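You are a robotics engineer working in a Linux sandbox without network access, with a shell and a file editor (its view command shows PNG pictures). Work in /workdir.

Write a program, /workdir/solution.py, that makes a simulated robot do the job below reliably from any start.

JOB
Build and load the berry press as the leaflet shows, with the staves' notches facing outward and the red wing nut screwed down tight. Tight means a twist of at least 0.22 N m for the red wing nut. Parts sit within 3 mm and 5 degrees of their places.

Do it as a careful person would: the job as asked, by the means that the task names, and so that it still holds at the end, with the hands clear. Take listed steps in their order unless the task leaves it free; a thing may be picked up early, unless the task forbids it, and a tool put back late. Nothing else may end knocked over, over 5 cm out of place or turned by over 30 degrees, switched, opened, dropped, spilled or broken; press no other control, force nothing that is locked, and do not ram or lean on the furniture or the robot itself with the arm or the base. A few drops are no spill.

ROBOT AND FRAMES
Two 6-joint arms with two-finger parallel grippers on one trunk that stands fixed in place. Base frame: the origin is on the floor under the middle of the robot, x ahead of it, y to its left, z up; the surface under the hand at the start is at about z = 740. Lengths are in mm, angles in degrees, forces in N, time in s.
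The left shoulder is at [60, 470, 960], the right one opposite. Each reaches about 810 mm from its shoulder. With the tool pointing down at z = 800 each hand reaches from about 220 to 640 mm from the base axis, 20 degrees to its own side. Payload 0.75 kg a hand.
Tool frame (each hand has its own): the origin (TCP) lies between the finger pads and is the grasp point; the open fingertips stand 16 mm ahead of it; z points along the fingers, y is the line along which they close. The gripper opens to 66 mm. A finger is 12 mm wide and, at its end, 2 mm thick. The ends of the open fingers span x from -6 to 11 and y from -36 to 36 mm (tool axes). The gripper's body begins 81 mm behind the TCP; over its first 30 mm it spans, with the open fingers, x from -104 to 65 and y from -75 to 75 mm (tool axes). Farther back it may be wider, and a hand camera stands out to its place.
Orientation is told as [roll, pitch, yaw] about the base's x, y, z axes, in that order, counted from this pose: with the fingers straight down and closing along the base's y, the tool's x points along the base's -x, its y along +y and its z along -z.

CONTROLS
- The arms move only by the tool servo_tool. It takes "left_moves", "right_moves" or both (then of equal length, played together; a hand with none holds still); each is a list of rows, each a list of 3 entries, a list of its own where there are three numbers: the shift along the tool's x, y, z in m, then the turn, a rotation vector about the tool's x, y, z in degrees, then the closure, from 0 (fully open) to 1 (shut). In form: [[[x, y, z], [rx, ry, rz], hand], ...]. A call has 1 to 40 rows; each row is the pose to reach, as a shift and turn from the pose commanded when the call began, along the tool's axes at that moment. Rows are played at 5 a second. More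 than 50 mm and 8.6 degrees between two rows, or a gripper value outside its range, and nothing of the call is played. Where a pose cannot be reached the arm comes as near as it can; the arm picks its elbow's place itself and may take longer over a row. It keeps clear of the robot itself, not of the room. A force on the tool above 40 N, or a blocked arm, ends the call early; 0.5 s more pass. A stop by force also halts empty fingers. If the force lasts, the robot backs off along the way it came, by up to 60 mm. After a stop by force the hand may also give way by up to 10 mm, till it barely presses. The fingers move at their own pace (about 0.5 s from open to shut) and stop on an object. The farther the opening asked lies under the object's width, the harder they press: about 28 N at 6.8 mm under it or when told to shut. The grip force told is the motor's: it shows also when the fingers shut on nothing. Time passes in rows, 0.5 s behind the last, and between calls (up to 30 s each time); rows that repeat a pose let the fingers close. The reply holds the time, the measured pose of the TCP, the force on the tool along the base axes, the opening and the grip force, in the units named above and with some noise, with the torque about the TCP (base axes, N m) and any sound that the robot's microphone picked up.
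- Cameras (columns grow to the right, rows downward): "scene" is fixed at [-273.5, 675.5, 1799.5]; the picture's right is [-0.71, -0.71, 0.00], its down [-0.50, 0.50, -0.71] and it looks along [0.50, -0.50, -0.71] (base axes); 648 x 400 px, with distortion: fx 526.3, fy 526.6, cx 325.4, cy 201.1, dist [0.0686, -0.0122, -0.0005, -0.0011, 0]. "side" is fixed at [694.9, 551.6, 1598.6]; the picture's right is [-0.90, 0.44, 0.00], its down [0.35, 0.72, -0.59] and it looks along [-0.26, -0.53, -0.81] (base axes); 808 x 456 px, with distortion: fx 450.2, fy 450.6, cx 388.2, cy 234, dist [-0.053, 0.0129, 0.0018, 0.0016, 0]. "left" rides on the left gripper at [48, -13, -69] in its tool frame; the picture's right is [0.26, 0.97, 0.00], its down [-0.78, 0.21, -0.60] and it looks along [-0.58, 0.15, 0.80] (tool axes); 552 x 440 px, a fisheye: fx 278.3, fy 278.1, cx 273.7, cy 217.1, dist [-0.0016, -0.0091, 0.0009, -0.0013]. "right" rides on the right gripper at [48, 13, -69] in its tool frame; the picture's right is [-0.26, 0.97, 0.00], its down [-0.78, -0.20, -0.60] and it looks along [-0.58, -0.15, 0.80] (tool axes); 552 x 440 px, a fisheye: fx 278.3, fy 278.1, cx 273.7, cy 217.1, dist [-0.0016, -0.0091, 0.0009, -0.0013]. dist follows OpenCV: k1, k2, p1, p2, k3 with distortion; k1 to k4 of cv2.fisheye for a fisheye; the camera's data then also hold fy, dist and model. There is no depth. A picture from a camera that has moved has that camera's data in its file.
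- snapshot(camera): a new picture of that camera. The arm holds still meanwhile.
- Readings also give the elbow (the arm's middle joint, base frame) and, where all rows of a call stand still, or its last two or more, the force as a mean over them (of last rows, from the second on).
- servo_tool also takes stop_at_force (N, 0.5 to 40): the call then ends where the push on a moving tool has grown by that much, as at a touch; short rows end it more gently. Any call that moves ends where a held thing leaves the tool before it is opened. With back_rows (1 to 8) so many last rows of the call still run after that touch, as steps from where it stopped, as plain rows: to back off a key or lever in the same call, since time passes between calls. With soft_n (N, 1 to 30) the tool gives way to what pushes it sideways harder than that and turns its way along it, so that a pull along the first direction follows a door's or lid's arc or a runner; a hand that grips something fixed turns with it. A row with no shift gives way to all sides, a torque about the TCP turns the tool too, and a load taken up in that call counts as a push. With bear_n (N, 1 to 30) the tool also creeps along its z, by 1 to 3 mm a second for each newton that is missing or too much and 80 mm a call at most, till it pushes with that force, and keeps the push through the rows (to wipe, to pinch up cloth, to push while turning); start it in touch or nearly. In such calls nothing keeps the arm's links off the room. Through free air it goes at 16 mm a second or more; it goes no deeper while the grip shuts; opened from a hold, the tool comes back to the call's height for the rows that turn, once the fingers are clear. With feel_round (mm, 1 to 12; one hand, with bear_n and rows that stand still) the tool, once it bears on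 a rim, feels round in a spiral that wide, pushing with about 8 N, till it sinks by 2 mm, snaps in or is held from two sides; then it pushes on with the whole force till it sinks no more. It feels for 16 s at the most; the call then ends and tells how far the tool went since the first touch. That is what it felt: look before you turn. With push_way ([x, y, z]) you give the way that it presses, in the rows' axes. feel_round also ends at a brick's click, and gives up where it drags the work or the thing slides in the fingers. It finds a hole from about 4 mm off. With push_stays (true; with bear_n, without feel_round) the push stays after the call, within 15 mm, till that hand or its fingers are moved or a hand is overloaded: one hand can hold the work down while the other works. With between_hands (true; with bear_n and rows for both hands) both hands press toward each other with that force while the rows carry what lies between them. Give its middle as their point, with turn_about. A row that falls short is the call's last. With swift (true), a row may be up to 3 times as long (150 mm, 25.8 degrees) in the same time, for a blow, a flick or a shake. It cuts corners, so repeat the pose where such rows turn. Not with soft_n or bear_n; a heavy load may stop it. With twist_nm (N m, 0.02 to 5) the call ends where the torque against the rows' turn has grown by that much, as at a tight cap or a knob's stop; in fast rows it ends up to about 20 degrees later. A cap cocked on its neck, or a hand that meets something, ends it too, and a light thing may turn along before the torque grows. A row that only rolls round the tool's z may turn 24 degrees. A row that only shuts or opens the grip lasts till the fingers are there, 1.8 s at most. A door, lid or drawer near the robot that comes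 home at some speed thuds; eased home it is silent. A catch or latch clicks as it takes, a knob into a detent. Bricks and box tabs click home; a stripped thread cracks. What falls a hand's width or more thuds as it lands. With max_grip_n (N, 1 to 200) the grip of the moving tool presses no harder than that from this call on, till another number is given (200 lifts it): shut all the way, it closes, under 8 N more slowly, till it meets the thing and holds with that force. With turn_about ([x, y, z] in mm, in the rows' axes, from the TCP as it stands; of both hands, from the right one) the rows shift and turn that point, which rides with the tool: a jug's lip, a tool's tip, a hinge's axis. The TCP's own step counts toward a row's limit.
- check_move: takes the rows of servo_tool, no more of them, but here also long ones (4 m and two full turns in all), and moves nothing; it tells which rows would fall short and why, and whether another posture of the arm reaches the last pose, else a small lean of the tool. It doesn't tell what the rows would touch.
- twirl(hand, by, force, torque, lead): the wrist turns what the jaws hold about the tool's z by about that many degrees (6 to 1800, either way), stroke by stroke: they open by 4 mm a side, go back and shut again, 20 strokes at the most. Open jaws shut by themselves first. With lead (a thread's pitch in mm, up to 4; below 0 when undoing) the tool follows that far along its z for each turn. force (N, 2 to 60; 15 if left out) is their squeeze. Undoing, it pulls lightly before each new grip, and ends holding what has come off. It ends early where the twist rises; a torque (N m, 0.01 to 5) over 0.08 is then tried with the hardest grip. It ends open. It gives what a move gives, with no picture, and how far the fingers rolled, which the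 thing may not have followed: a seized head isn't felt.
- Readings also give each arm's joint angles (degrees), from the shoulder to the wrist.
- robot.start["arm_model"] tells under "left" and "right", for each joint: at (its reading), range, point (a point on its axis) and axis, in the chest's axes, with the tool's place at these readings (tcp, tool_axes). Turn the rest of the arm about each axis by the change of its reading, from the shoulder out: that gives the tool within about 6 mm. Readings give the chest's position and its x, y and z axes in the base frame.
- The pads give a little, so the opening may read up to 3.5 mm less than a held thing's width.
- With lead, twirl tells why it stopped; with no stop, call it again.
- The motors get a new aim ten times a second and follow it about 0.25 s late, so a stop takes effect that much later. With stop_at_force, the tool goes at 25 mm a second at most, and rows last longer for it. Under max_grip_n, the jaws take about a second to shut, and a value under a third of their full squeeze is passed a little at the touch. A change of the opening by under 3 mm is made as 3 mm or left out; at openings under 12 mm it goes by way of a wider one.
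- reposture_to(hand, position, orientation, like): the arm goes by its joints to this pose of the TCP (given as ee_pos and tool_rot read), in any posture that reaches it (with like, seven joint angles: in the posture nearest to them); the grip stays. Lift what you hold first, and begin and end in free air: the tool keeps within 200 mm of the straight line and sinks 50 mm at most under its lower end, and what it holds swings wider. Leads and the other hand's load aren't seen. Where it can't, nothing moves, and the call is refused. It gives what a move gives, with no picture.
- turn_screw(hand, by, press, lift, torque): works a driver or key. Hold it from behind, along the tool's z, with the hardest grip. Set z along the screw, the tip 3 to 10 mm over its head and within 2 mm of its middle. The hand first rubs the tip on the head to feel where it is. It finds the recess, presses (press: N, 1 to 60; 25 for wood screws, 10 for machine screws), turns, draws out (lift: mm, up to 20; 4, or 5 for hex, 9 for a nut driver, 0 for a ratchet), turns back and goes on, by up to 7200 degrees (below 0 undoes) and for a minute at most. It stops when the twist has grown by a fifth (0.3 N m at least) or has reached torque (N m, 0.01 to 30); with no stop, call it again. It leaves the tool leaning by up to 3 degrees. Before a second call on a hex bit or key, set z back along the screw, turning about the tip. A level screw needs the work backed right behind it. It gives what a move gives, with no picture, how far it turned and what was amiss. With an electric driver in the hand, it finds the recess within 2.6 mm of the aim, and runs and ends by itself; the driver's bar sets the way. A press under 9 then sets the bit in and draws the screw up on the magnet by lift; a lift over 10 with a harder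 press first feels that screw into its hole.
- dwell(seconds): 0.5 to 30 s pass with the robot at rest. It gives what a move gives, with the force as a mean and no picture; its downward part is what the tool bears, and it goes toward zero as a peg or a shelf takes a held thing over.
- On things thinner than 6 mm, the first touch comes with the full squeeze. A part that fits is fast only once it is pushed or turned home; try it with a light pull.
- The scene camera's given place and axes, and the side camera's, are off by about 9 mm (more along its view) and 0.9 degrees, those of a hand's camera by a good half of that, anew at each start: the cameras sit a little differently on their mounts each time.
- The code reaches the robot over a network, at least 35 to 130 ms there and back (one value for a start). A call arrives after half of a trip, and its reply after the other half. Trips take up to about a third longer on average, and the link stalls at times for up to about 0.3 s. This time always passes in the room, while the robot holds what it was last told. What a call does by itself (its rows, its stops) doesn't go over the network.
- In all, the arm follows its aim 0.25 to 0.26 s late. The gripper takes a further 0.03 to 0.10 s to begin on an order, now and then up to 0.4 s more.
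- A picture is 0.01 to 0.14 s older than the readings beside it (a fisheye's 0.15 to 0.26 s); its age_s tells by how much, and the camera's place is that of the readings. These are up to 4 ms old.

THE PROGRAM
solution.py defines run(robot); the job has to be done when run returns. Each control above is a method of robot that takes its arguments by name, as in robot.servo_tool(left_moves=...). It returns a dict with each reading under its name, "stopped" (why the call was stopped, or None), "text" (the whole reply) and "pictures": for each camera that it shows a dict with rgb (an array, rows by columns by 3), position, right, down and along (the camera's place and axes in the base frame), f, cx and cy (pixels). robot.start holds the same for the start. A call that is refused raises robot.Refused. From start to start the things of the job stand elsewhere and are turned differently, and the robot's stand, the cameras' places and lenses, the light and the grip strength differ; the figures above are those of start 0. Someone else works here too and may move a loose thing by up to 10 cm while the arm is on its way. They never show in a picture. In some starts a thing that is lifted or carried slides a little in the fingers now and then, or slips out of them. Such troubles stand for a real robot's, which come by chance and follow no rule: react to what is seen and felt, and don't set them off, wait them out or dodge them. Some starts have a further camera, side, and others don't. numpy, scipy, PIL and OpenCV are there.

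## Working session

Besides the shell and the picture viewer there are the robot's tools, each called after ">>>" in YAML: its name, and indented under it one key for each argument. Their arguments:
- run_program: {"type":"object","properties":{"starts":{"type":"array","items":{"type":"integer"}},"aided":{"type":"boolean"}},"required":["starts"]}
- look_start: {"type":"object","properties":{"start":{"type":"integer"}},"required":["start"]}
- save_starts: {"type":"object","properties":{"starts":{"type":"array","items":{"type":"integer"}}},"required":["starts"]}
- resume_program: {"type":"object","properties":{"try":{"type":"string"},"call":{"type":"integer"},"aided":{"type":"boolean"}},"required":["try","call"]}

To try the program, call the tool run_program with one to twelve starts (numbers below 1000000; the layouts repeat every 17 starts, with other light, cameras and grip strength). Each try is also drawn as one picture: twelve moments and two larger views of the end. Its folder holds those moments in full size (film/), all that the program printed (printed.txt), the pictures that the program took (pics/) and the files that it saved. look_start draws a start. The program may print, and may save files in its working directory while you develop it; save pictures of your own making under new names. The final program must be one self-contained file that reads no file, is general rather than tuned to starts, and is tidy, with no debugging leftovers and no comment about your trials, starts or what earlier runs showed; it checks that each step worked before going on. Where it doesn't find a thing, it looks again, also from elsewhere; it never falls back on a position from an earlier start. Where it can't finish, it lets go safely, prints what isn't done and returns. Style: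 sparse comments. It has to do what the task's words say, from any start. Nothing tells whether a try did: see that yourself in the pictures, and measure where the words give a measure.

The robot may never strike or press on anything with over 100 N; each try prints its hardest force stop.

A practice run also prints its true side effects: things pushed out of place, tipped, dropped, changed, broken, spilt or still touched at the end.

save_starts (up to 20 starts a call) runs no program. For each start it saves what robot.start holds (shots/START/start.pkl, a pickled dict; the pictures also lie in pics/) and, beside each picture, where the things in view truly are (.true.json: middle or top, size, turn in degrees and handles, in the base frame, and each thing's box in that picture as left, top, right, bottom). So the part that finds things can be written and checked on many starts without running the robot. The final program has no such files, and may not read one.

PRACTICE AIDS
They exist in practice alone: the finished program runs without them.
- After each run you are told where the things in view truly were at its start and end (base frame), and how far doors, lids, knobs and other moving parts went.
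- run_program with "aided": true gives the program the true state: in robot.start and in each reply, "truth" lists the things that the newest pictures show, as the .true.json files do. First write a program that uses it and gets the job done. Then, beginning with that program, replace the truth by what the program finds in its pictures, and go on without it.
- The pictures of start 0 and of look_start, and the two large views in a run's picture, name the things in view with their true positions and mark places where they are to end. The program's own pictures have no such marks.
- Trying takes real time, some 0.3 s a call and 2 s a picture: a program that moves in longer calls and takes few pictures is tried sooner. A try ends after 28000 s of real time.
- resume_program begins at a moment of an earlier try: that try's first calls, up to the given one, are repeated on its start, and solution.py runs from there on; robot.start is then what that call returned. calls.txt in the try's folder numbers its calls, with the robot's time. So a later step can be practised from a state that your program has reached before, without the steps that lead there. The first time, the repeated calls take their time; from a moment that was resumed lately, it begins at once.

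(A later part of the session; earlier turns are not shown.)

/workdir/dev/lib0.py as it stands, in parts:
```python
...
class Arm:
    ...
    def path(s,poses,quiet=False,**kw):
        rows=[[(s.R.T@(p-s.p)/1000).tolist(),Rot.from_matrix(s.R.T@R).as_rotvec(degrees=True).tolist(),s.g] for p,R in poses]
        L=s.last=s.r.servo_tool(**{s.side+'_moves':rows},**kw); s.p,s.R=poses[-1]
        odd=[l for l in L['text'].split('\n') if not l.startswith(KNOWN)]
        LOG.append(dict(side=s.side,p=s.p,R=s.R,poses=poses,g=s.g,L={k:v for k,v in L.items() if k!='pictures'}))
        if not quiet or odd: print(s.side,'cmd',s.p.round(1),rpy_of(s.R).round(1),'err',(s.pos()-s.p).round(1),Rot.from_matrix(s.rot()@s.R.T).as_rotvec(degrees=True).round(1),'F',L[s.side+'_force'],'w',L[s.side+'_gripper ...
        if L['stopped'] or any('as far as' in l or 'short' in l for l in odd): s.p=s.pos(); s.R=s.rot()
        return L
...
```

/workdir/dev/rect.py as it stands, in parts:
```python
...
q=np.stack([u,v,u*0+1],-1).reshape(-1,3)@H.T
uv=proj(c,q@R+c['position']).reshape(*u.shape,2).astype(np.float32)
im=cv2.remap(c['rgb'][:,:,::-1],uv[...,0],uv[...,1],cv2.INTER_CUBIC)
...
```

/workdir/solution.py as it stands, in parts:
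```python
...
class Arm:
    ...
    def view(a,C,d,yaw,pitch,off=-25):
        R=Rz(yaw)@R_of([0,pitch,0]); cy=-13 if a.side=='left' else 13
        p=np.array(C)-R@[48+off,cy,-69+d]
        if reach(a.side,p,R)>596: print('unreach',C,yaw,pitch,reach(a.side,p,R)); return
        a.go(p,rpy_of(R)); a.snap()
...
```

View /workdir/tmp/a.png

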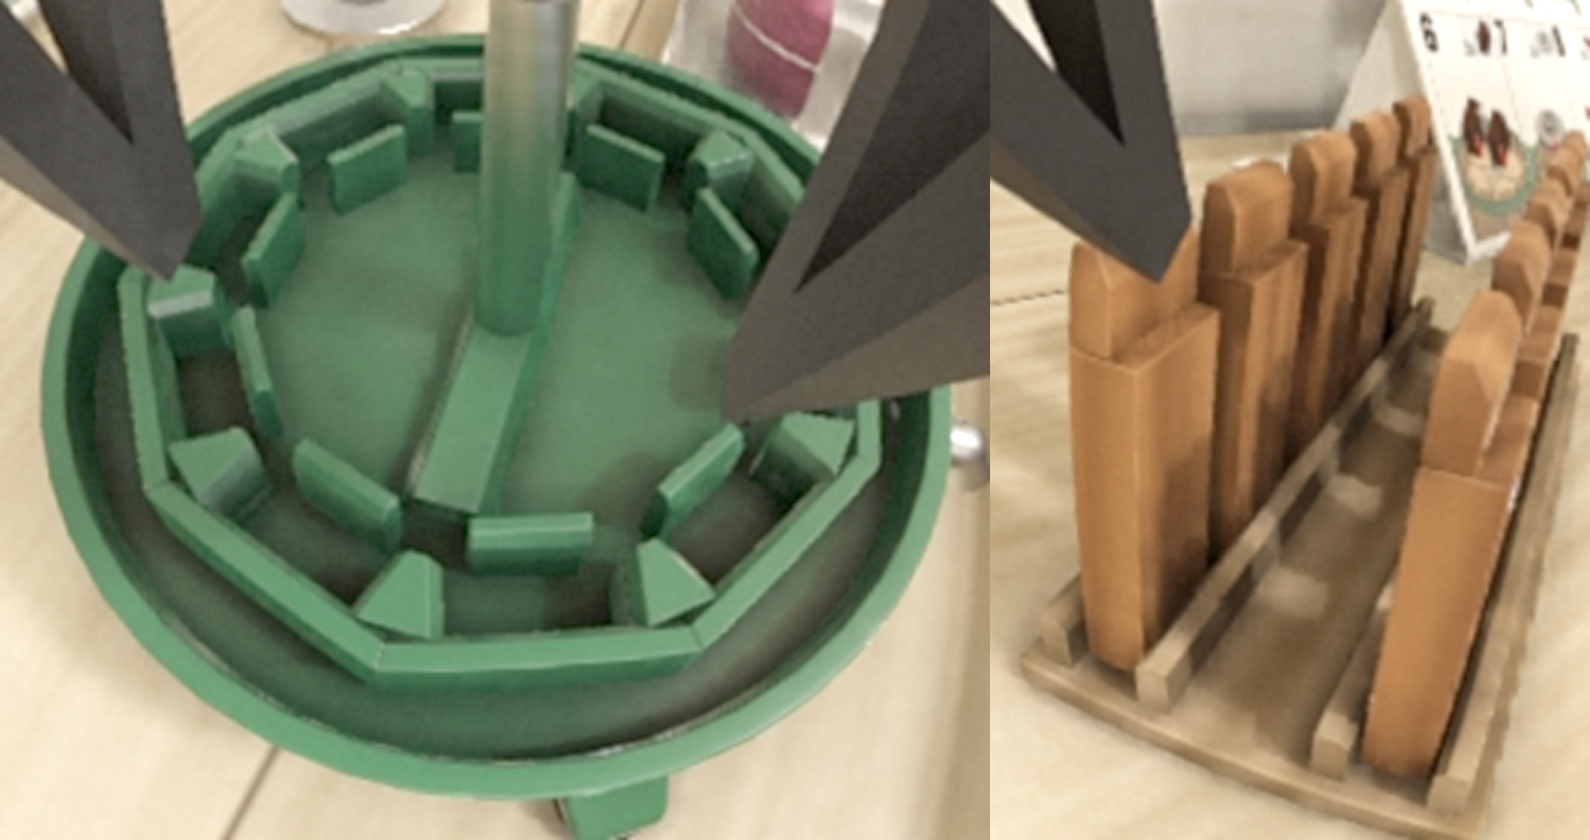

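```bash
cd /workdir; mkdir -p src; cat > src/10_geom.py <<'E'
import numpy as np
import cv2
from scipy.spatial import ConvexHull
from scipy.spatial.transform import Rotation

TABLE = 740.0
EX, EY, EZ = np.eye(3)


# ---------------------------------------------------------------- geometry

def unit(v):
    v = np.asarray(v, float)
    return v / (np.linalg.norm(v, axis=-1, keepdims=True) + 1e-12)


def norm(v):
    return float(np.linalg.norm(v))


def wrap(a, period=360.0):
    return (a + period / 2) % period - period / 2


def heading(v):
    return float(np.degrees(np.arctan2(v[1], v[0])))


def polar(angle, r=1.0, z=0.0):
    return np.array([r * np.cos(np.radians(angle)), r * np.sin(np.radians(angle)), z])


def pose(x=0.0, y=0.0, z=0.0, yaw=0.0):
    T = turn(EZ * yaw)
    T[:3, 3] = x, y, z
    return T


def turn(rotvec):
    T = np.eye(4)
    T[:3, :3] = Rotation.from_rotvec(rotvec, degrees=True).as_matrix()
    return T


def motion(d):
    """Pose from a shift (mm) and a rotation vector (degrees)."""
    T = turn(d[3:])
    T[:3, 3] = d[:3]
    return T


def offset(T):
    return np.r_[T[:3, 3], Rotation.from_matrix(T[:3, :3]).as_rotvec(degrees=True)]


def inv(T):
    M = np.eye(4)
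    M[:3, :3] = T[:3, :3].T
    M[:3, 3] = -T[:3, :3].T @ T[:3, 3]
    return M


def apply(T, P):
    return np.asarray(P, float) @ T[:3, :3].T + T[:3, 3]


def shifted(T, d):
    M = T.copy()
    M[:3, 3] += d
    return M


def yaw_of(T):
    return heading(T[:3, 0])


def lean_of(T):
    return float(np.degrees(np.arccos(np.clip(T[2, 2], -1, 1))))


def gap(A, B):
    """Distance and angle between two poses."""
    d = offset(inv(A) @ B)
    return norm(d[:3]), norm(d[3:])


# ---------------------------------------------------------------- shapes

class Shape:
    """Convex pieces and turned profiles, with points along their edges."""

    def __init__(self):
        self.edges = np.zeros((0, 14))
        self.hulls, self.cones, self.corners = [], [], []

    def add_edges(self, P, T, Na, Nb, crease, weight):
        n = len(P)
        cols = [np.broadcast_to(c, (n, 3)) for c in (P, T, Na, Nb)]
        self.edges = np.vstack([self.edges, np.c_[(*cols, np.full(n, crease), np.full(n, weight))]])

    def hull(self, points, step=4.0, weight=1.0, sharp=20.0, keep=None):
        points = np.asarray(points, float)
        h = ConvexHull(points)
        self.hulls.append(h.equations[np.unique(h.equations.round(4), axis=0, return_index=True)[1]])
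        self.corners.append(points[h.vertices])
        for i, tri in enumerate(h.simplices if weight else []):
            for k, j in enumerate(h.neighbors[i]):
                na, nb = h.equations[i, :3], h.equations[j, :3]
                if j < i or na @ nb > 0.9999:
                    continue
                a, b = points[np.delete(tri, k)]
                n = int(norm(b - a) / step + 0.7)
                if n and (keep is None or keep(a, b)):
                    P = a + np.outer((np.arange(n) + 0.5) / n, b - a)
                    self.add_edges(P, unit(b - a), na, nb, na @ nb < np.cos(np.radians(sharp)), weight)
        return self

    def box(self, x, y, z, at=np.eye(4), **options):
        return self.hull(apply(at, [(a, b, c) for a in x for b in y for c in z]), **options)

    def prism(self, section, x, at=np.eye(4), **options):
        """A section in y and z, drawn out along x."""
        return self.hull(apply(at, [(a, b, c) for a in x for b, c in section]), **options)

    def lathe(self, profile, centre=(0.0, 0.0), step=4.0, weight=1.0, sharp=20.0, hide=()):
        """A closed profile of (r, z), counterclockwise, turned about an upright axis."""
        prof = np.asarray(profile, float)
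        side = unit(np.roll(prof, -1, 0) - prof)
        normals = np.c_[side[:, 1], -side[:, 0]]
        for i, (r, z) in enumerate(prof):
            nxt = prof[(i + 1) % len(prof)]
            if max(r, nxt[0]) > 0:
                self.cones.append([*centre, r, z, *nxt, *normals[i], step, weight * (i not in hide)])
            if r > 0:
                n = int(2 * np.pi * r / step) + 6
                a = (np.arange(n) + 0.37 * i) * 2 * np.pi / n
                out = np.c_[np.cos(a), np.sin(a), 0 * a]
                P = out * r + [*centre, z]
                na, nb = (out * m[0] + EZ * m[1] for m in (normals[i - 1], normals[i]))
                self.corners.append(P[::max(1, n // 16)])
                if weight and i not in hide:
                    crease = normals[i - 1] @ normals[i] < np.cos(np.radians(sharp))
                    self.add_edges(P, np.cross(EZ, out), na, nb, crease, weight)
        return self

    def outline(self, eye):
        """Edge points that face the eye: place, direction, outward normal (0 at creases), weight."""
        E = self.edges
        to_eye = unit(eye - E[:, :3])
        fa, fb = (E[:, 6:9] * to_eye).sum(1), (E[:, 9:12] * to_eye).sum(1)
        rim = fa * fb < 0
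        ok = rim | ((E[:, 12] > 0) & (np.minimum(fa, fb) > 0))
        rows = [np.c_[E[:, :6], unit(E[:, 6:9] + E[:, 9:12]) * rim[:, None], E[:, 13]][ok]]
        for cx, cy, r0, z0, r1, z1, a, b, step, weight in self.cones:
            e = eye - [cx, cy, 0]
            c = (r0 - b * (e[2] - z0) / a) / np.hypot(e[0], e[1] + 1e-9) if a > 0.3 and weight else 2
            n = int(np.hypot(r1 - r0, z1 - z0) / step + 0.5)
            for s in (-1, 1) if abs(c) < 1 and n else ():
                out = polar(heading(e) + s * np.degrees(np.arccos(c)))
                p0, p1 = out * r0 + [cx, cy, z0], out * r1 + [cx, cy, z1]
                P = p0 + np.outer((np.arange(n) + 0.5) / n, p1 - p0)
                rows.append(np.c_[P, np.tile(np.r_[unit(p1 - p0), out * a + EZ * b, weight], (n, 1))])
        return np.vstack(rows)

    def hides(self, eye, P, slack=0.5):
        """Which of the points lie behind this shape as seen from the eye."""
        hidden = np.zeros(len(P), bool)
        D = P - eye
        length = np.linalg.norm(D, axis=1)
        D = D / length[:, None]
        mid, size = self.ball()
        along = D @ (mid - eye)
        near = np.flatnonzero((norm(mid - eye) ** 2 - along ** 2 < size ** 2) & (length > along - size))
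        D, end, hit = D[near], length[near] - slack, hidden[near]
        with np.errstate(divide='ignore', invalid='ignore'):
            for planes in self.hulls if len(near) else ():
                rate = D @ planes[:, :3].T
                t = -(planes[:, :3] @ eye + planes[:, 3] + 0.05) / rate
                enter, leave = np.where(rate < 0, t, 0).max(1), np.where(rate >= 0, t, 1e9).min(1)
                hit |= enter < np.minimum(leave, end)
            for cx, cy, r0, z0, r1, z1, a, b, _, _ in self.cones if len(near) else ():
                e = eye - [cx, cy, 0]
                if abs(a) < 1e-6:
                    roots = [(z0 - e[2]) / D[:, 2]]
                else:
                    k, m = r0 - b * (e[2] - z0) / a, -b * D[:, 2] / a
                    A, B = (D[:, :2] ** 2).sum(1) - m * m, D[:, :2] @ e[:2] - k * m
                    root = np.sqrt(B * B - A * (e[:2] @ e[:2] - k * k) - 1e-3)
                    roots = [(-B - root) / A, (-B + root) / A]
                for t in roots:
                    X = e + D * t[:, None]
                    s = (np.hypot(X[:, 0], X[:, 1]) - r0) / (r1 - r0) if abs(a) < 1e-6 else (X[:, 2] - z0) / (z1 - z0)
                    hit |= (t > 0) & (t < end - slack) & (s >= 0) & (s <= 1)
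        hidden[near] = hit
        return hidden

    def ball(self):
        if not hasattr(self, 'points'):
            self.points = np.vstack(self.corners)
            self.middle = (self.points.min(0) + self.points.max(0)) / 2
            self.size = np.linalg.norm(self.points - self.middle, axis=1).max() + 2
        return self.middle, self.size
E
cat > src/30_view.py <<'E'


# ---------------------------------------------------------------- pictures

class Lens:
    def __init__(self, pic):
        self.f = np.array([pic['f'], pic.get('fy', pic['f'])])
        self.c = np.array([pic['cx'], pic['cy']])
        self.k = np.asarray(pic.get('dist', np.zeros(5)), float)
        self.fisheye = pic.get('model') == 'fisheye'
        self.size = np.array(pic['rgb'].shape[1::-1])

    def project(self, Q):
        k = self.k
        r = np.hypot(Q[..., 0], Q[..., 1]) + 1e-9
        if self.fisheye:
            a = np.minimum(np.arctan2(r, Q[..., 2]), 1.5)
            m = a * (1 + a ** 2 * (k[0] + a ** 2 * (k[1] + a ** 2 * (k[2] + a ** 2 * k[3]))))
        else:
            a = np.minimum(r / np.maximum(Q[..., 2], 1e-3), 1.5)
            m = a * (1 + a ** 2 * (k[0] + a ** 2 * k[1]))
        return Q[..., :2] * (m / r)[..., None] * self.f + self.c

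    def rays(self, uv):
        K = np.array([[self.f[0], 0, self.c[0]], [0, self.f[1], self.c[1]], [0, 0, 1]])
        undistort = cv2.fisheye.undistortPoints if self.fisheye else cv2.undistortPoints
        xy = undistort(np.asarray(uv, float).reshape(-1, 1, 2), K, self.k).reshape(-1, 2)
        return unit(np.c_[xy, np.ones(len(xy))])

    def inside(self, uv, margin=3):
        ok = (uv > margin).all(-1) & (uv < self.size - 1 - margin).all(-1)
        return ok & (np.linalg.norm((uv - self.c) / self.f, axis=-1) < 1.0) if self.fisheye else ok


def camera_pose(pic):
    T = np.eye(4)
    T[:3, :3] = Rotation.from_matrix(np.array([pic['right'], pic['down'], pic['along']]).T).as_matrix()
    T[:3, 3] = pic['position']
    return T


def sample(image, uv):
    uv = np.asarray(uv, np.float32)
    flat = uv.reshape(-1, 2)
    rows = -(-len(flat) // 1024)
    grid = np.resize(flat, (max(rows, 1), 1024, 2)) if len(flat) else np.zeros((1, 1024, 2), np.float32)
    out = cv2.remap(image, grid, None, cv2.INTER_LINEAR, borderMode=cv2.BORDER_REPLICATE)
    return out.reshape(-1, *image.shape[2:])[:len(flat)].reshape(*uv.shape[:-1], *image.shape[2:])
E
cat > dev/tools.py <<'E'
import sys,os,json,pickle,glob,numpy as np,cv2
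np.set_printoptions(precision=2,suppress=True,linewidth=170)
def source(upto='99'):
    return ''.join(open(f).read() for f in sorted(glob.glob('/workdir/src/*.py')) if os.path.basename(f)[:2]<=upto)
def use(g,upto='99'):
    for f in sorted(glob.glob('/workdir/src/*.py')):
        if os.path.basename(f)[:2]<=upto: exec(compile(open(f).read(),f,'exec'),g)
def load(path):
    d=json.load(open(path[:-4]+'.json')); d['rgb']=cv2.imread(path)[:,:,::-1].copy()
    for k in('position','right','down','along','dist'): d[k]=np.array(d[k],float)
    return d
def draw(rgb,groups,s=2,gamma=.7,crop=None,flip=True,label=''):
    a=cv2.resize((255*(rgb[:,:,::-1]/255.)**gamma).astype(np.uint8),None,fx=s,fy=s,interpolation=cv2.INTER_CUBIC)
    for uv,col in groups:
        for u in uv: cv2.circle(a,tuple((((u+.5)*s-.5)*16).astype(int).tolist()),int(16*max(.8,s*.35)),col,-1,cv2.LINE_AA,4)
    if crop is not None: a=a[int(crop[1]*s):int(crop[3]*s),int(crop[0]*s):int(crop[2]*s)]
    a=a[::-1,::-1].copy() if flip else a.copy()
    cv2.putText(a,label,(4,14),0,0.5,(0,255,255),1); return a
def grid(L,cols,out='/workdir/tmp/a.png'):
    h=max(a.shape[0] for a in L);w=max(a.shape[1] for a in L)
    L=[np.pad(a,((0,h-a.shape[0]),(0,w-a.shape[1]),(0,0))) for a in L]
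    while len(L)%cols: L.append(L[0]*0)
    cv2.imwrite(out,np.vstack([np.hstack(L[i:i+cols]) for i in range(0,len(L),cols)]))
E
cat > dev/pick1.py <<'E'
from tools import *
use(globals(),'39')
from scipy.optimize import least_squares
# hand-picked points in the zoom of 014_left
pic=load('../runs/007_start0/pics/014_left.png'); lens=Lens(pic); C=camera_pose(pic)
def un(x,y): return [100+(989.5-x+.5)/3-.5,(839.5-y+.5)/3-.5]
B=pose(381.5,19,740,-84)
print(offset(inv(B)@C))
# decagon outer top corners
dec={180:(377,680),216:(700,652),144:(147,493),252:(880,468),108:(120,283)}
def onz(C,uv,z):
    d=lens.rays(uv)@C[:3,:3].T; return C[:3,3]+d*((z-C[2,3])/d[:,2])[:,None]
for z in (55,65,75):
    P=onz(inv(B)@C,[un(*v) for v in dec.values()],z); print(z,P[:,:2].round(1).tolist(),np.linalg.norm(P[0]-P[1]))
E
cd dev; python3 pick1.py
```

```text
[-111.16  -12.95  197.8    86.24  115.16   45.43]
55 [[-86.1, 2.0], [-68.0, -50.2], [-67.3, 53.9], [-23.3, -84.5], [-24.1, 84.4]] 55.261322766108606
65 [[-87.8, 1.0], [-71.0, -47.6], [-70.4, 49.2], [-29.4, -79.5], [-30.2, 77.6]] 51.39148223626907
75 [[-89.6, -0.1], [-74.0, -45.0], [-73.5, 44.5], [-35.6, -74.5], [-36.3, 70.8]] 47.52164170642953
```

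```bash
cd /workdir; cat > src/35_fit.py <<'E'


class View:
    """A picture, with its camera's mount on the tool and the tool's estimated pose."""

    def __init__(self, pic, tool, mount, white=np.zeros(3), own=()):
        self.lens, self.rgb = Lens(pic), pic['rgb']
        self.tool, self.mount, self.own = tool, mount, list(own)
        logs = np.log(cv2.GaussianBlur(pic['rgb'].astype(np.float32), (0, 0), 0.6) + 10) - np.float32(white)
        r, g, b = np.moveaxis(logs, 2, 0)
        self.tones = np.dstack([(r + g + b) / 3, r - g, b - g])
        self.masks = {}

    @property
    def camera(self):
        return self.tool @ self.mount

    def project(self, P):
        return self.lens.project(apply(inv(self.camera), P))

    def on_level(self, uv, z):
        D = self.lens.rays(uv) @ self.camera[:3, :3].T
        eye = self.camera[:3, 3]
        return eye + D * ((z - eye[2]) / np.minimum(D[:, 2], -1e-3))[:, None]

    def mask(self, colour):
        if colour not in self.masks:
            self.masks[colour] = COLOURS[colour](*np.moveaxis(self.tones, 2, 0)).astype(np.float32)
        return self.masks[colour]


class Body:
    """A shape whose pose a fit may change by about sigma, along and about the axes of a pivot."""

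    def __init__(self, shape, T, sigma=0.0, colour=None, held=False, pivot=None, seen=1.0):
        self.shape, self.colour, self.held, self.seen = shape, colour, held, seen
        self.prior = T
        self.pivot = pivot if pivot is not None else np.eye(4) if held else pose(*T[:3, 3], yaw_of(T))
        self.sigma = np.maximum(np.broadcast_to(sigma, 6), 1e-3)
        self.d = np.zeros(6)
        self.score, self.count, self.spread = 0.0, 0, self.sigma

    @property
    def T(self):
        return self.pivot @ motion(self.d) @ inv(self.pivot) @ self.prior

    def placed(self, view):
        return view.tool @ self.T if self.held else self.T


def visible_edges(view, body, others):
    """Edge points of a body that the camera sees, with their places and normals in the picture."""
    T, eye = body.placed(view), view.camera[:3, 3]
    E = body.shape.outline(apply(inv(T), eye))
    E = E[view.lens.inside(view.project(apply(T, E[:, :3])))]
    for other in others:
        M = inv(other.placed(view))
        shape = other.shape if other is body else getattr(other.shape, 'cover', other.shape)
        E = E[~shape.hides(apply(M, eye), apply(M @ T, E[:, :3]))]
    uv = view.project(apply(T, E[:, :3]))
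    along = view.project(apply(T, E[:, :3] + 0.1 * E[:, 3:6])) - uv
    normal = unit(along) @ [[0, 1], [-1, 0]]
    outward = ((view.project(apply(T, E[:, :3] + 0.1 * E[:, 6:9])) - uv) * normal).sum(1)
    normal[outward < 0] *= -1
    rim = np.abs(E[:, 6:9]).sum(1) > 0
    weight = E[:, 9] * np.minimum(1, np.linalg.norm(along, axis=1) / 0.07)
    return E[:, :3], uv, normal, rim, weight


def edge_peaks(view, uv, normal, rim, colour, reach):
    """Sub-pixel places and strengths of the steps in the picture along each normal."""
    s = np.arange(-reach - 4, reach + 5.0)
    line = uv[:, None] + s[:, None] * normal[:, None]
    side = (normal @ [[0, 1], [-1, 0]])[:, None] * 1.2
    tones = sum(sample(view.tones, line + k * side) for k in (-1, 0, 1)) / 3
    step = np.linalg.norm((tones[:, 2:] - tones[:, :-2]) * [1.0, 1.5, 1.5], axis=2)
    a, b, c = step[:, 2:-4], step[:, 3:-3], step[:, 4:-2]
    place = s[4:-4] + np.clip(0.5 * (a - c) / np.minimum(a - 2 * b + c, -1e-6), -0.5, 0.5)
    strength = np.where((b >= a) & (b > c), b ** 2 / (b ** 2 + 0.07 ** 2), 0) * (b > 0.025)
    if colour:
        m = sample(view.mask(colour), line)
        inner, outer = (m[:, 1:-7] + m[:, 2:-6]) / 2, (m[:, 6:-2] + m[:, 7:-1]) / 2
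        strength *= np.where(rim[:, None], (0.03 + inner) * (1 - 0.6 * outer), 0.4 * (0.05 + inner * outer))
    return place, strength * view.lens.inside(line[:, 4:-4], 2)


def fit(view, bodies, tool_sigma=0.0, reach=10, finest=0.8):
    """Moves the bodies and the view's tool pose till the bodies' edges lie on the picture's."""
    hand = Body(None, view.tool, tool_sigma, pivot=pose(*view.tool[:3, 3]))
    watched = [b for b in bodies if b.seen]
    free = [hand] + [b for b in watched if b.sigma.max() > 0.01]
    stiffness = np.concatenate([b.sigma ** -2.0 for b in free])
    width = reach / 2
    while True:
        found = []
        for b in watched:
            P, uv, normal, rim, weight = visible_edges(view, b, bodies + view.own)
            place, strength = edge_peaks(view, uv, normal, rim, b.colour, int(2.5 * width) + 1)
            found.append((b, P, uv, normal, rim, weight * b.seen, place, strength))
        for w in width * np.array([1, 1, 0.8, 0.65, 0.55]):
            w = max(w, finest)
            H, g = np.diag(stiffness), -stiffness * np.concatenate([b.d for b in free])
            for b, P, uv, normal, rim, weight, place, strength in found:
                X = apply(b.placed(view), P)
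                now = view.project(X)
                miss = place - ((now - uv) * normal).sum(1)[:, None]
                like = strength * np.exp(-0.5 * (miss / w) ** 2)
                total = like.sum(1)
                match = total / (total + 0.08)
                b.count, b.score = weight.sum(), (weight * match).sum() / (weight.sum() + 1e-9)
                grad = np.stack([((view.project(X + 0.1 * e) - now) * normal).sum(1) for e in np.eye(3)], 1) / 0.1
                J = np.zeros((len(X), len(g)))
                for i, f in enumerate(free):
                    if f is b or (f is hand and not b.held):
                        G = view.tool @ f.pivot if f.held else f.pivot
                        arm = np.radians(np.cross(X - apply(G, f.d[:3]), grad))
                        J[:, 6 * i:6 * i + 6] = np.c_[grad @ G[:3, :3], arm @ G[:3, :3]] * (1 if f is b else -1)
                trust = weight * match * np.minimum(1, 0.25 + total) / (4 * w * w)
                H += J.T @ (J * trust[:, None])
                g += J.T @ (trust * (like * miss).sum(1) / (total + 1e-9))
            for b, step in zip(free, np.linalg.solve(H, g).reshape(-1, 6)):
                b.d = b.d + step
            view.tool = hand.T
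        if width <= finest:
            break
        width = max(width * 0.5, finest)
    for b, spread in zip(free, np.sqrt(np.diag(np.linalg.inv(H))).reshape(-1, 6)):
        b.spread = spread
    view.spread = hand.spread
E
cat > src/32_colours.py <<'E'


def above(x, level, soft):
    return np.clip((x - level) / (2 * soft) + 0.5, 0, 1)


COLOURS = {
    'green': lambda light, red, blue: above(-red, 0.1, 0.08),
}
E
cat > dev/shapefit.py <<'E'
"""fit shape parameters + one pose per picture to edges"""
from tools import *
use(globals(),'39')
def shapefit(build,par,views,bodies_of,colour,free=None,iters=4,sig=1.5,w=1.0,pose_sigma=(5,5,5,3,3,3),verbose=True):
    # bodies_of: list per view of list of poses; returns params; each view gets its own camera correction
    names=list(free or par); par=dict(par); p0=dict(par)
    for it in range(iters):
        S=build(**par); H=np.eye(len(names))/sig**2; g=np.array([(p0[n]-par[n])/sig**2 for n in names])
        alts=[build(**{**par,n:par[n]+.01}) for n in names]; sc=[]
        for v,Ts in zip(views,bodies_of):
            Bs=[Body(S,T,0,colour) for T in Ts]
            fit(v,Bs,pose_sigma,reach=4 if it else 8)
            Js,rs,ws=[],[],[]
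            for b in Bs:
                eye=apply(inv(b.T),v.camera[:3,3]); E=S.outline(eye)
                P,uv,n,rim,wt=visible_edges(v,b,Bs+v.own)
                if len(P)<3: continue
                place,st=edge_peaks(v,uv,n,rim,colour,4)
                like=st*np.exp(-.5*(place/w)**2); tot=like.sum(1); r=(like*place).sum(1)/(tot+1e-9); tr=wt*tot/(tot+.08)*np.minimum(1,.25+tot)/4
                X=apply(b.T,P); grad=np.stack([((v.project(X+.1*e)-uv)*n).sum(1) for e in np.eye(3)],1)/.1
                from scipy.spatial import cKDTree
                Tn=E[cKDTree(E[:,:3]).query(P)[1],3:6]
                cols=[]
                for A in alts:
                    E2=A.outline(eye); d,i=cKDTree(E2[:,:3]).query(P)
                    D=E2[i,:3]-P; D-=Tn*(D*Tn).sum(1)[:,None]; D[np.linalg.norm(D,axis=1)>.05]=0
                    cols.append(((D@b.T[:3,:3].T)*grad).sum(1)/.01)
                Js.append(np.c_[np.array(cols).T,grad,np.radians(np.cross(X-v.tool[:3,3],grad))]); rs.append(r); ws.append(tr)
            J,r,tr=np.vstack(Js),np.concatenate(rs),np.concatenate(ws); k=len(names)
            A=J.T@(J*tr[:,None]); A[k:,k:]+=np.diag(np.maximum(np.broadcast_to(pose_sigma,6),1e-3)**-2.); y=J.T@(tr*r)
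            K=A[:k,k:]@np.linalg.inv(A[k:,k:]); H+=A[:k,:k]-K@A[k:,:k]; g+=y[:k]-K@y[k:]; sc.append(np.mean([b.score for b in Bs]))
        d=np.linalg.solve(H,g)
        for n,x in zip(names,d): par[n]+=x
    sd=np.sqrt(np.diag(np.linalg.inv(H)))
    if verbose: print('scores',np.round(sc,2)); print(', '.join(f'{n}={par[n]:.2f}({s:.2f})' for n,s in zip(names,sd)))
    return par
def overlay(v,bodies,**kw):
    G=[]
    for b in bodies:
        P,uv,n,rim,w=visible_edges(v,b,bodies+v.own); G+=[(uv[rim],(0,0,255)),(uv[~rim],(255,0,255))]
    return draw(v.rgb,G,**kw)
def rawview(f):
    pic=load(f); return View(pic,camera_pose(pic),np.eye(4))
def autocrop(v,bodies,m=15):
    uv=np.vstack([visible_edges(v,b,[b])[1] for b in bodies]); lo=np.maximum(uv.min(0)-m,0).astype(int); hi=(uv.max(0)+m).astype(int); return (*lo,*hi)
E
cat > dev/base1.py <<'E'
from shapefit import *
import time
def build(R=97,Ri=90,zt=60,zb=36,zf=48,A=77,Ai=71,zd=68,ch=3,Li=50.5,Lo=54,zl=60,lw=9.5,rw=8,rl=44,zr=56,rs=6.5,zs=216,dw=15.5,di=57,zw=68):
    s=Shape()
    s.lathe([(0,zb),(R-2,zb),(R,zt),(Ri,zt),(Ri,zf),(0,zf)],hide=(4,))
    s.lathe([(0,zr),(rs,zr),(rs,zs-3),(rs-2,zs),(0,zs)],hide=(1,))
    t=np.tan(np.radians(18))
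    for k in range(10):
        at=pose(yaw=18+36*k)
        s.hull(apply(at,[(r,sg*r*t,z) for sg in(-1,1) for r,z in((A,zf),(A,zd),(Ai+ch*.7,zd),(Ai,zd-ch),(Ai,zf))]),keep=lambda a,b:min(a[2],b[2])>zf+1 and abs(a[2]-b[2])<.1)
        s.box((Li,Lo),(-lw,lw),(zf,zl),at)
    s.box((-rl,rl),(-rw,rw),(zf,zr))
    return s
if __name__=='__main__':
    fs=[f'../runs/007_start0/pics/{n:03d}_left.png' for n in (8,14,18,29)]
    B=pose(381.5,19,740,-84); S=build(); L=[]
    for f in fs:
        v=rawview(f); T0=v.tool; b=Body(S,B,0,'green'); t=time.time()
        fit(v,[b],(8,8,8,3,3,3),reach=24); print(offset(inv(pose(*T0[:3,3]))@v.tool@inv(T0)@pose(*T0[:3,3])),b.score,b.count,time.time()-t)
        L.append(overlay(v,[b],s=2.4,crop=autocrop(v,[b])))
    grid(L,2)
E
cd dev; python3 base1.py
```

```text
[-11.01   1.04  -2.69  -1.67  -2.61  -0.2 ] 0.5511803603644372 1041.990821223972 0.0691378116607666
[-0.5  -4.16 -3.74 -1.21 -0.32  0.58] 0.46562056757771697 976.6654719230017 0.06540489196777344
[-2.61 -2.29 -3.77 -0.98 -0.29  1.1 ] 0.4876062207677014 989.800182930753 0.0609440803527832
[-12.23  25.35 -14.26  -3.9   -3.7    0.35] 0.5698142404503028 485.5635529405564 0.049653053283691406
```

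View /workdir/tmp/a.png

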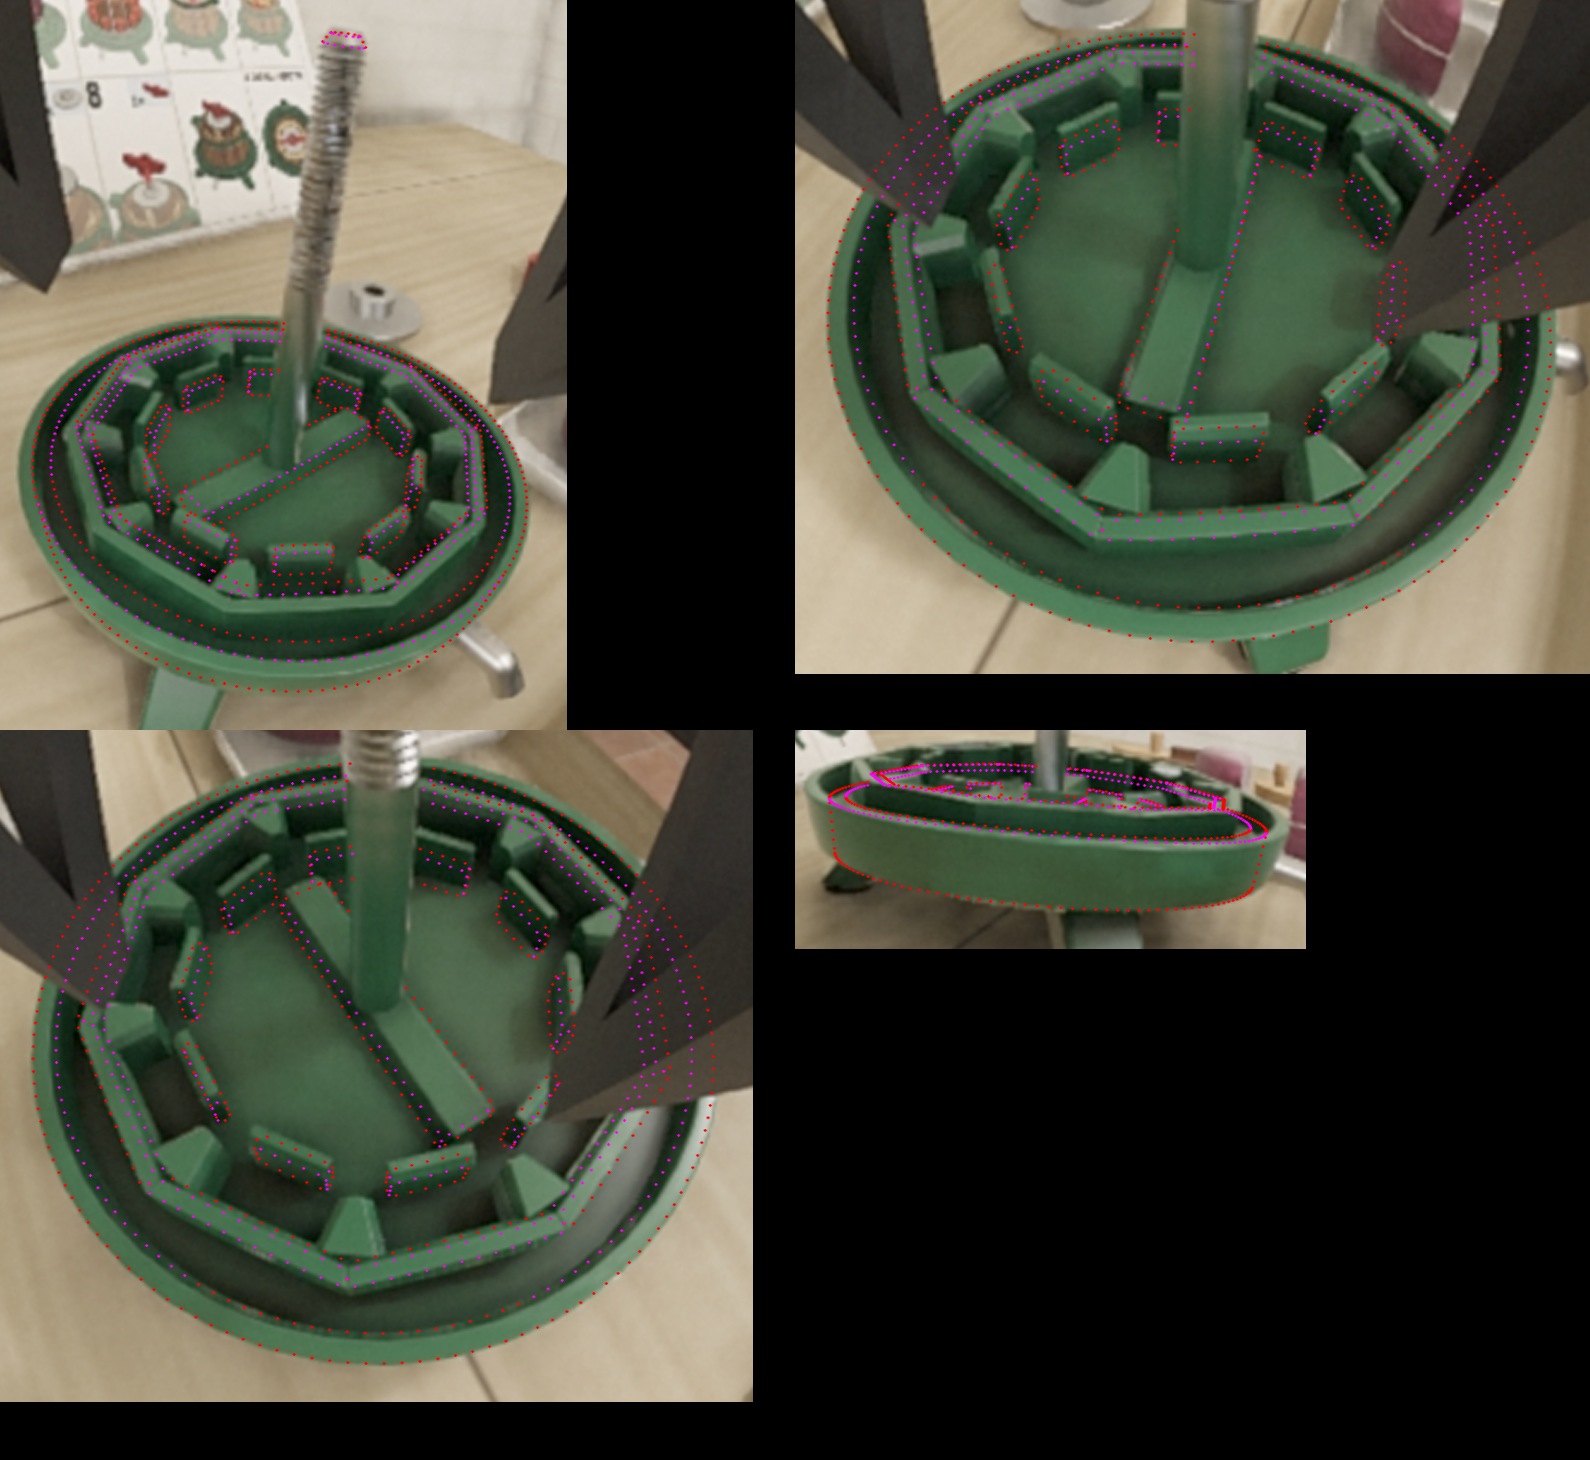

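```bash
cd /workdir/dev; ls ../runs/007_start0/pics/*right.png; cat > f1.py <<'E'
from tools import *
fs=sorted(glob.glob('../runs/007_start0/pics/*right.png'))
L=[]
for f in (fs[0],fs[-2],fs[1]):
    a=load(f)['rgb']; a=np.clip(a*2.5,0,255).astype(np.uint8)
    im=draw(a,[],s=1.5,gamma=.8,flip=False)
    for x in range(0,552,50): cv2.putText(im,str(x),(int(x*1.5),655),0,.4,(0,0,255)); cv2.line(im,(int(x*1.5),640),(int(x*1.5),660),(0,0,255))
    L.append(im)
a=np.clip(load('../runs/007_start0/pics/061_left.png')['rgb']*2.5,0,255).astype(np.uint8)
b=np.clip(load('../runs/007_start0/pics/059_left.png')['rgb']*2.5,0,255).astype(np.uint8)
L.append(np.hstack([draw(a,[],s=3,crop=(180,220,310,440)),draw(b,[],s=3,crop=(240,220,385,440))]))
grid(L,2)
E
python3 f1.py
```

```text
../runs/007_start0/pics/000_right.png
../runs/007_start0/pics/064_right.png
../runs/007_start0/pics/066_right.png
../runs/007_start0/pics/069_right.png
../runs/007_start0/pics/071_right.png
../runs/007_start0/pics/074_right.png
```

View /workdir/tmp/a.png

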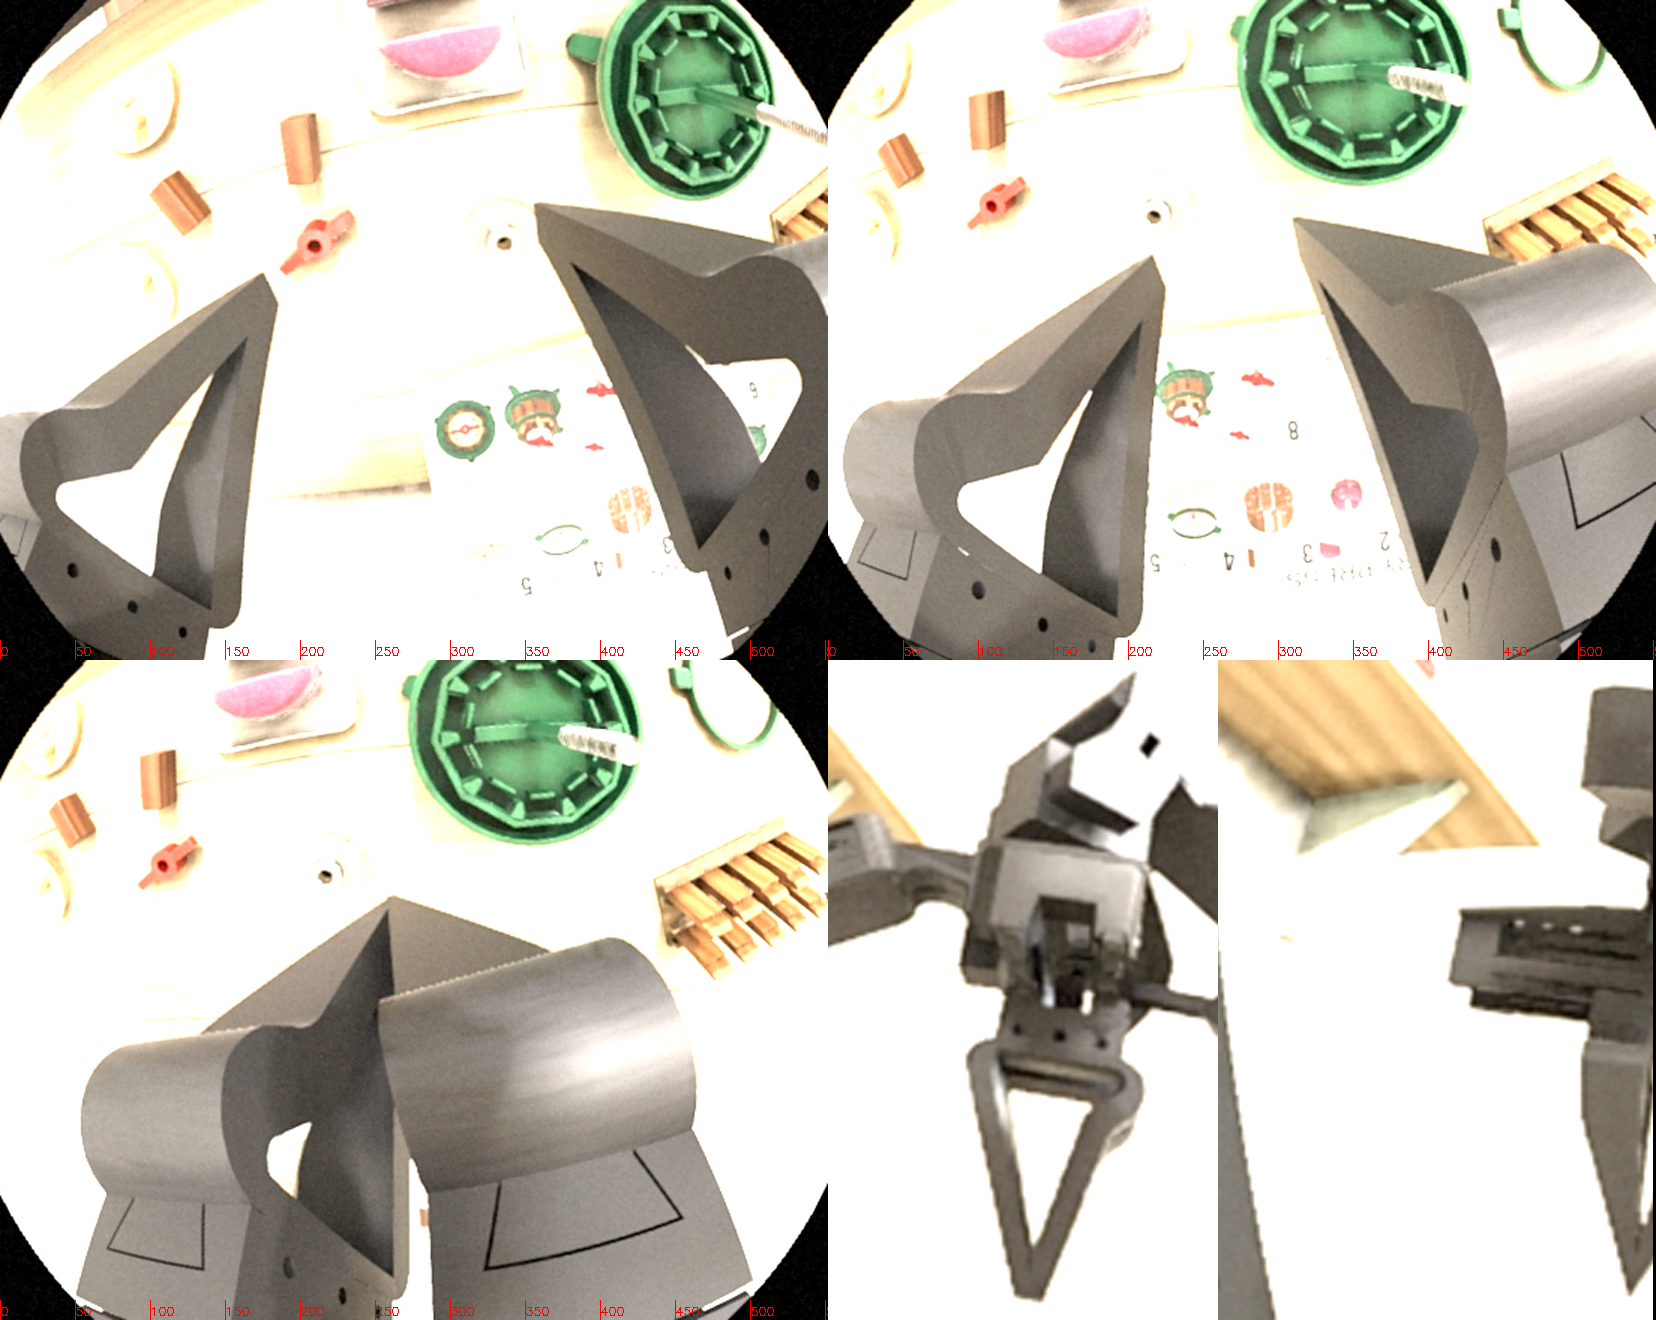

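```bash
cd /workdir/dev; cat > f2.py <<'E'
from tools import *
use(globals(),'39')
s=pickle.load(open('../shots/0/start.pkl','rb'))
def tool(r,side):
    T=np.eye(4); T[:3,:3]=Rotation.from_euler('xyz',r[side+'_tool_rot'],degrees=True).as_matrix()@np.diag([-1,1,-1]); T[:3,3]=r[side+'_ee_pos']; return T
for side in ('left','right'):
    Ms=[]
    for i in range(17):
        s=pickle.load(open(f'../shots/{i}/start.pkl','rb')); Ms.append(offset(inv(tool(s,side))@camera_pose(s['pictures'][side])))
    print(side,np.mean(Ms,0).round(3).tolist(),np.std(Ms,0))
M=motion(np.mean(Ms,0)); lens=Lens(s['pictures']['right'])
def tri(sign,obs):
    A=np.zeros((3,3));b=np.zeros(3);L=[]
    for w,uv in obs:
        d=M[:3,:3]@lens.rays((np.array(uv)+.5)/1.5-.5)[0]; o=M[:3,3]-sign*w/2*EY; K=np.eye(3)-np.outer(d,d);A+=K;b+=K@o;L.append((K,o))
    x=np.linalg.solve(A,b); return x,max(norm(K@(x-o)) for K,o in L)
W=(65.9,33.1,0)
for n,sg,pts in [('tipnear',-1,[(263,273),(324,256),(393,237)]),('tipfar',-1,[(278,302),(337,287)]),('apex',-1,[(247,337),(313,318)]),('holebase',-1,[(213,610),(291,618),(391,615)]),
 ('concave',-1,[(85,408),(180,393),(300,367)]),('bulge',-1,[(20,465),(86,460),(220,440)]),('h1',-1,[(72,570),(151,590),(288,607)]),('h2',-1,[(133,607),(215,624),(342,636)]),('h3',-1,[(183,632),(263,645)]),('farcorner',-1,[(238,617),(312,625),(406,622)]),
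 ('outerbulge',-1,[None,(16,460),(82,455)]),('outerneck',-1,[None,(45,527),(107,533)]),('innerneck',-1,[(42,525),(115,537),(252,545)]),('outerconc',-1,[None,(108,396),(203,371)]),
 ('tipnear',1,[(535,204),(467,217),(393,237)]),('apex',1,[(572,262),(492,281)]),('holebase',1,[(698,552),(597,578)]),('h1',1,[(812,479),(668,549)]),('h2',1,[(764,537),(639,592)]),('h3',1,[(728,573),(617,612)]),('outerconc',1,[(774,243),(687,264),(552,289)])]:
    print(n,sg,*tri(sg,[(w,p) for w,p in zip(W,pts) if p]))
E
python3 f2.py
```

```text
left [47.707, -12.553, -69.114, -31.169, -23.951, 72.437] [0.42 0.4  0.17 0.05 0.06 0.07]
right [47.382, 12.529, -69.619, -25.687, -33.353, 100.797] [1.01 0.94 0.93 0.05 0.06 0.08]
tipnear -1 [11.04 -1.15 15.19] 0.13297073822461405
tipfar -1 [ 1.71 -1.5  16.13] 0.006285807398643301
apex -1 [ 5.37 -2.52 -1.95] 0.3376878213707762
holebase -1 [-13.95  -6.68 -54.79] 0.6005485515213862
concave -1 [ 25.92  -2.92 -42.63] 0.9735273114889325
bulge -1 [ 29.82  -5.05 -54.65] 0.7650174096533303
h1 -1 [ 16.23  -6.06 -61.48] 0.29245335358704777
h2 -1 [  4.35  -6.33 -61.46] 0.3304364473878529
h3 -1 [ -9.47  -8.29 -61.26] 0.20796115143124552
farcorner -1 [-21.45  -6.56 -54.05] 0.36712278813011556
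outerbulge -1 [ 30.03 -22.05 -54.66] 0.24125531592797064
outerneck -1 [ 18.76 -29.83 -57.07] 0.4822285423144133
innerneck -1 [ 22.96  -5.79 -58.75] 0.40651005842803783
outerconc -1 [ 27.   -14.31 -41.92] 0.29560443694141464
tipnear 1 [10.82 -1.16 16.9 ] 0.5232658743099426
apex 1 [ 4.72  0.81 -0.95] 0.2210450678809619
holebase 1 [-14.88   6.95 -53.38] 0.5164366468228831
h1 1 [ 14.71   7.93 -60.02] 0.17731622287063276
h2 1 [  2.37   7.98 -60.19] 0.22313822830328098
h3 1 [ -8.88   7.54 -60.09] 0.11397563640146857
outerconc 1 [ 21.52  21.7  -32.59] 0.5262246845376705
```

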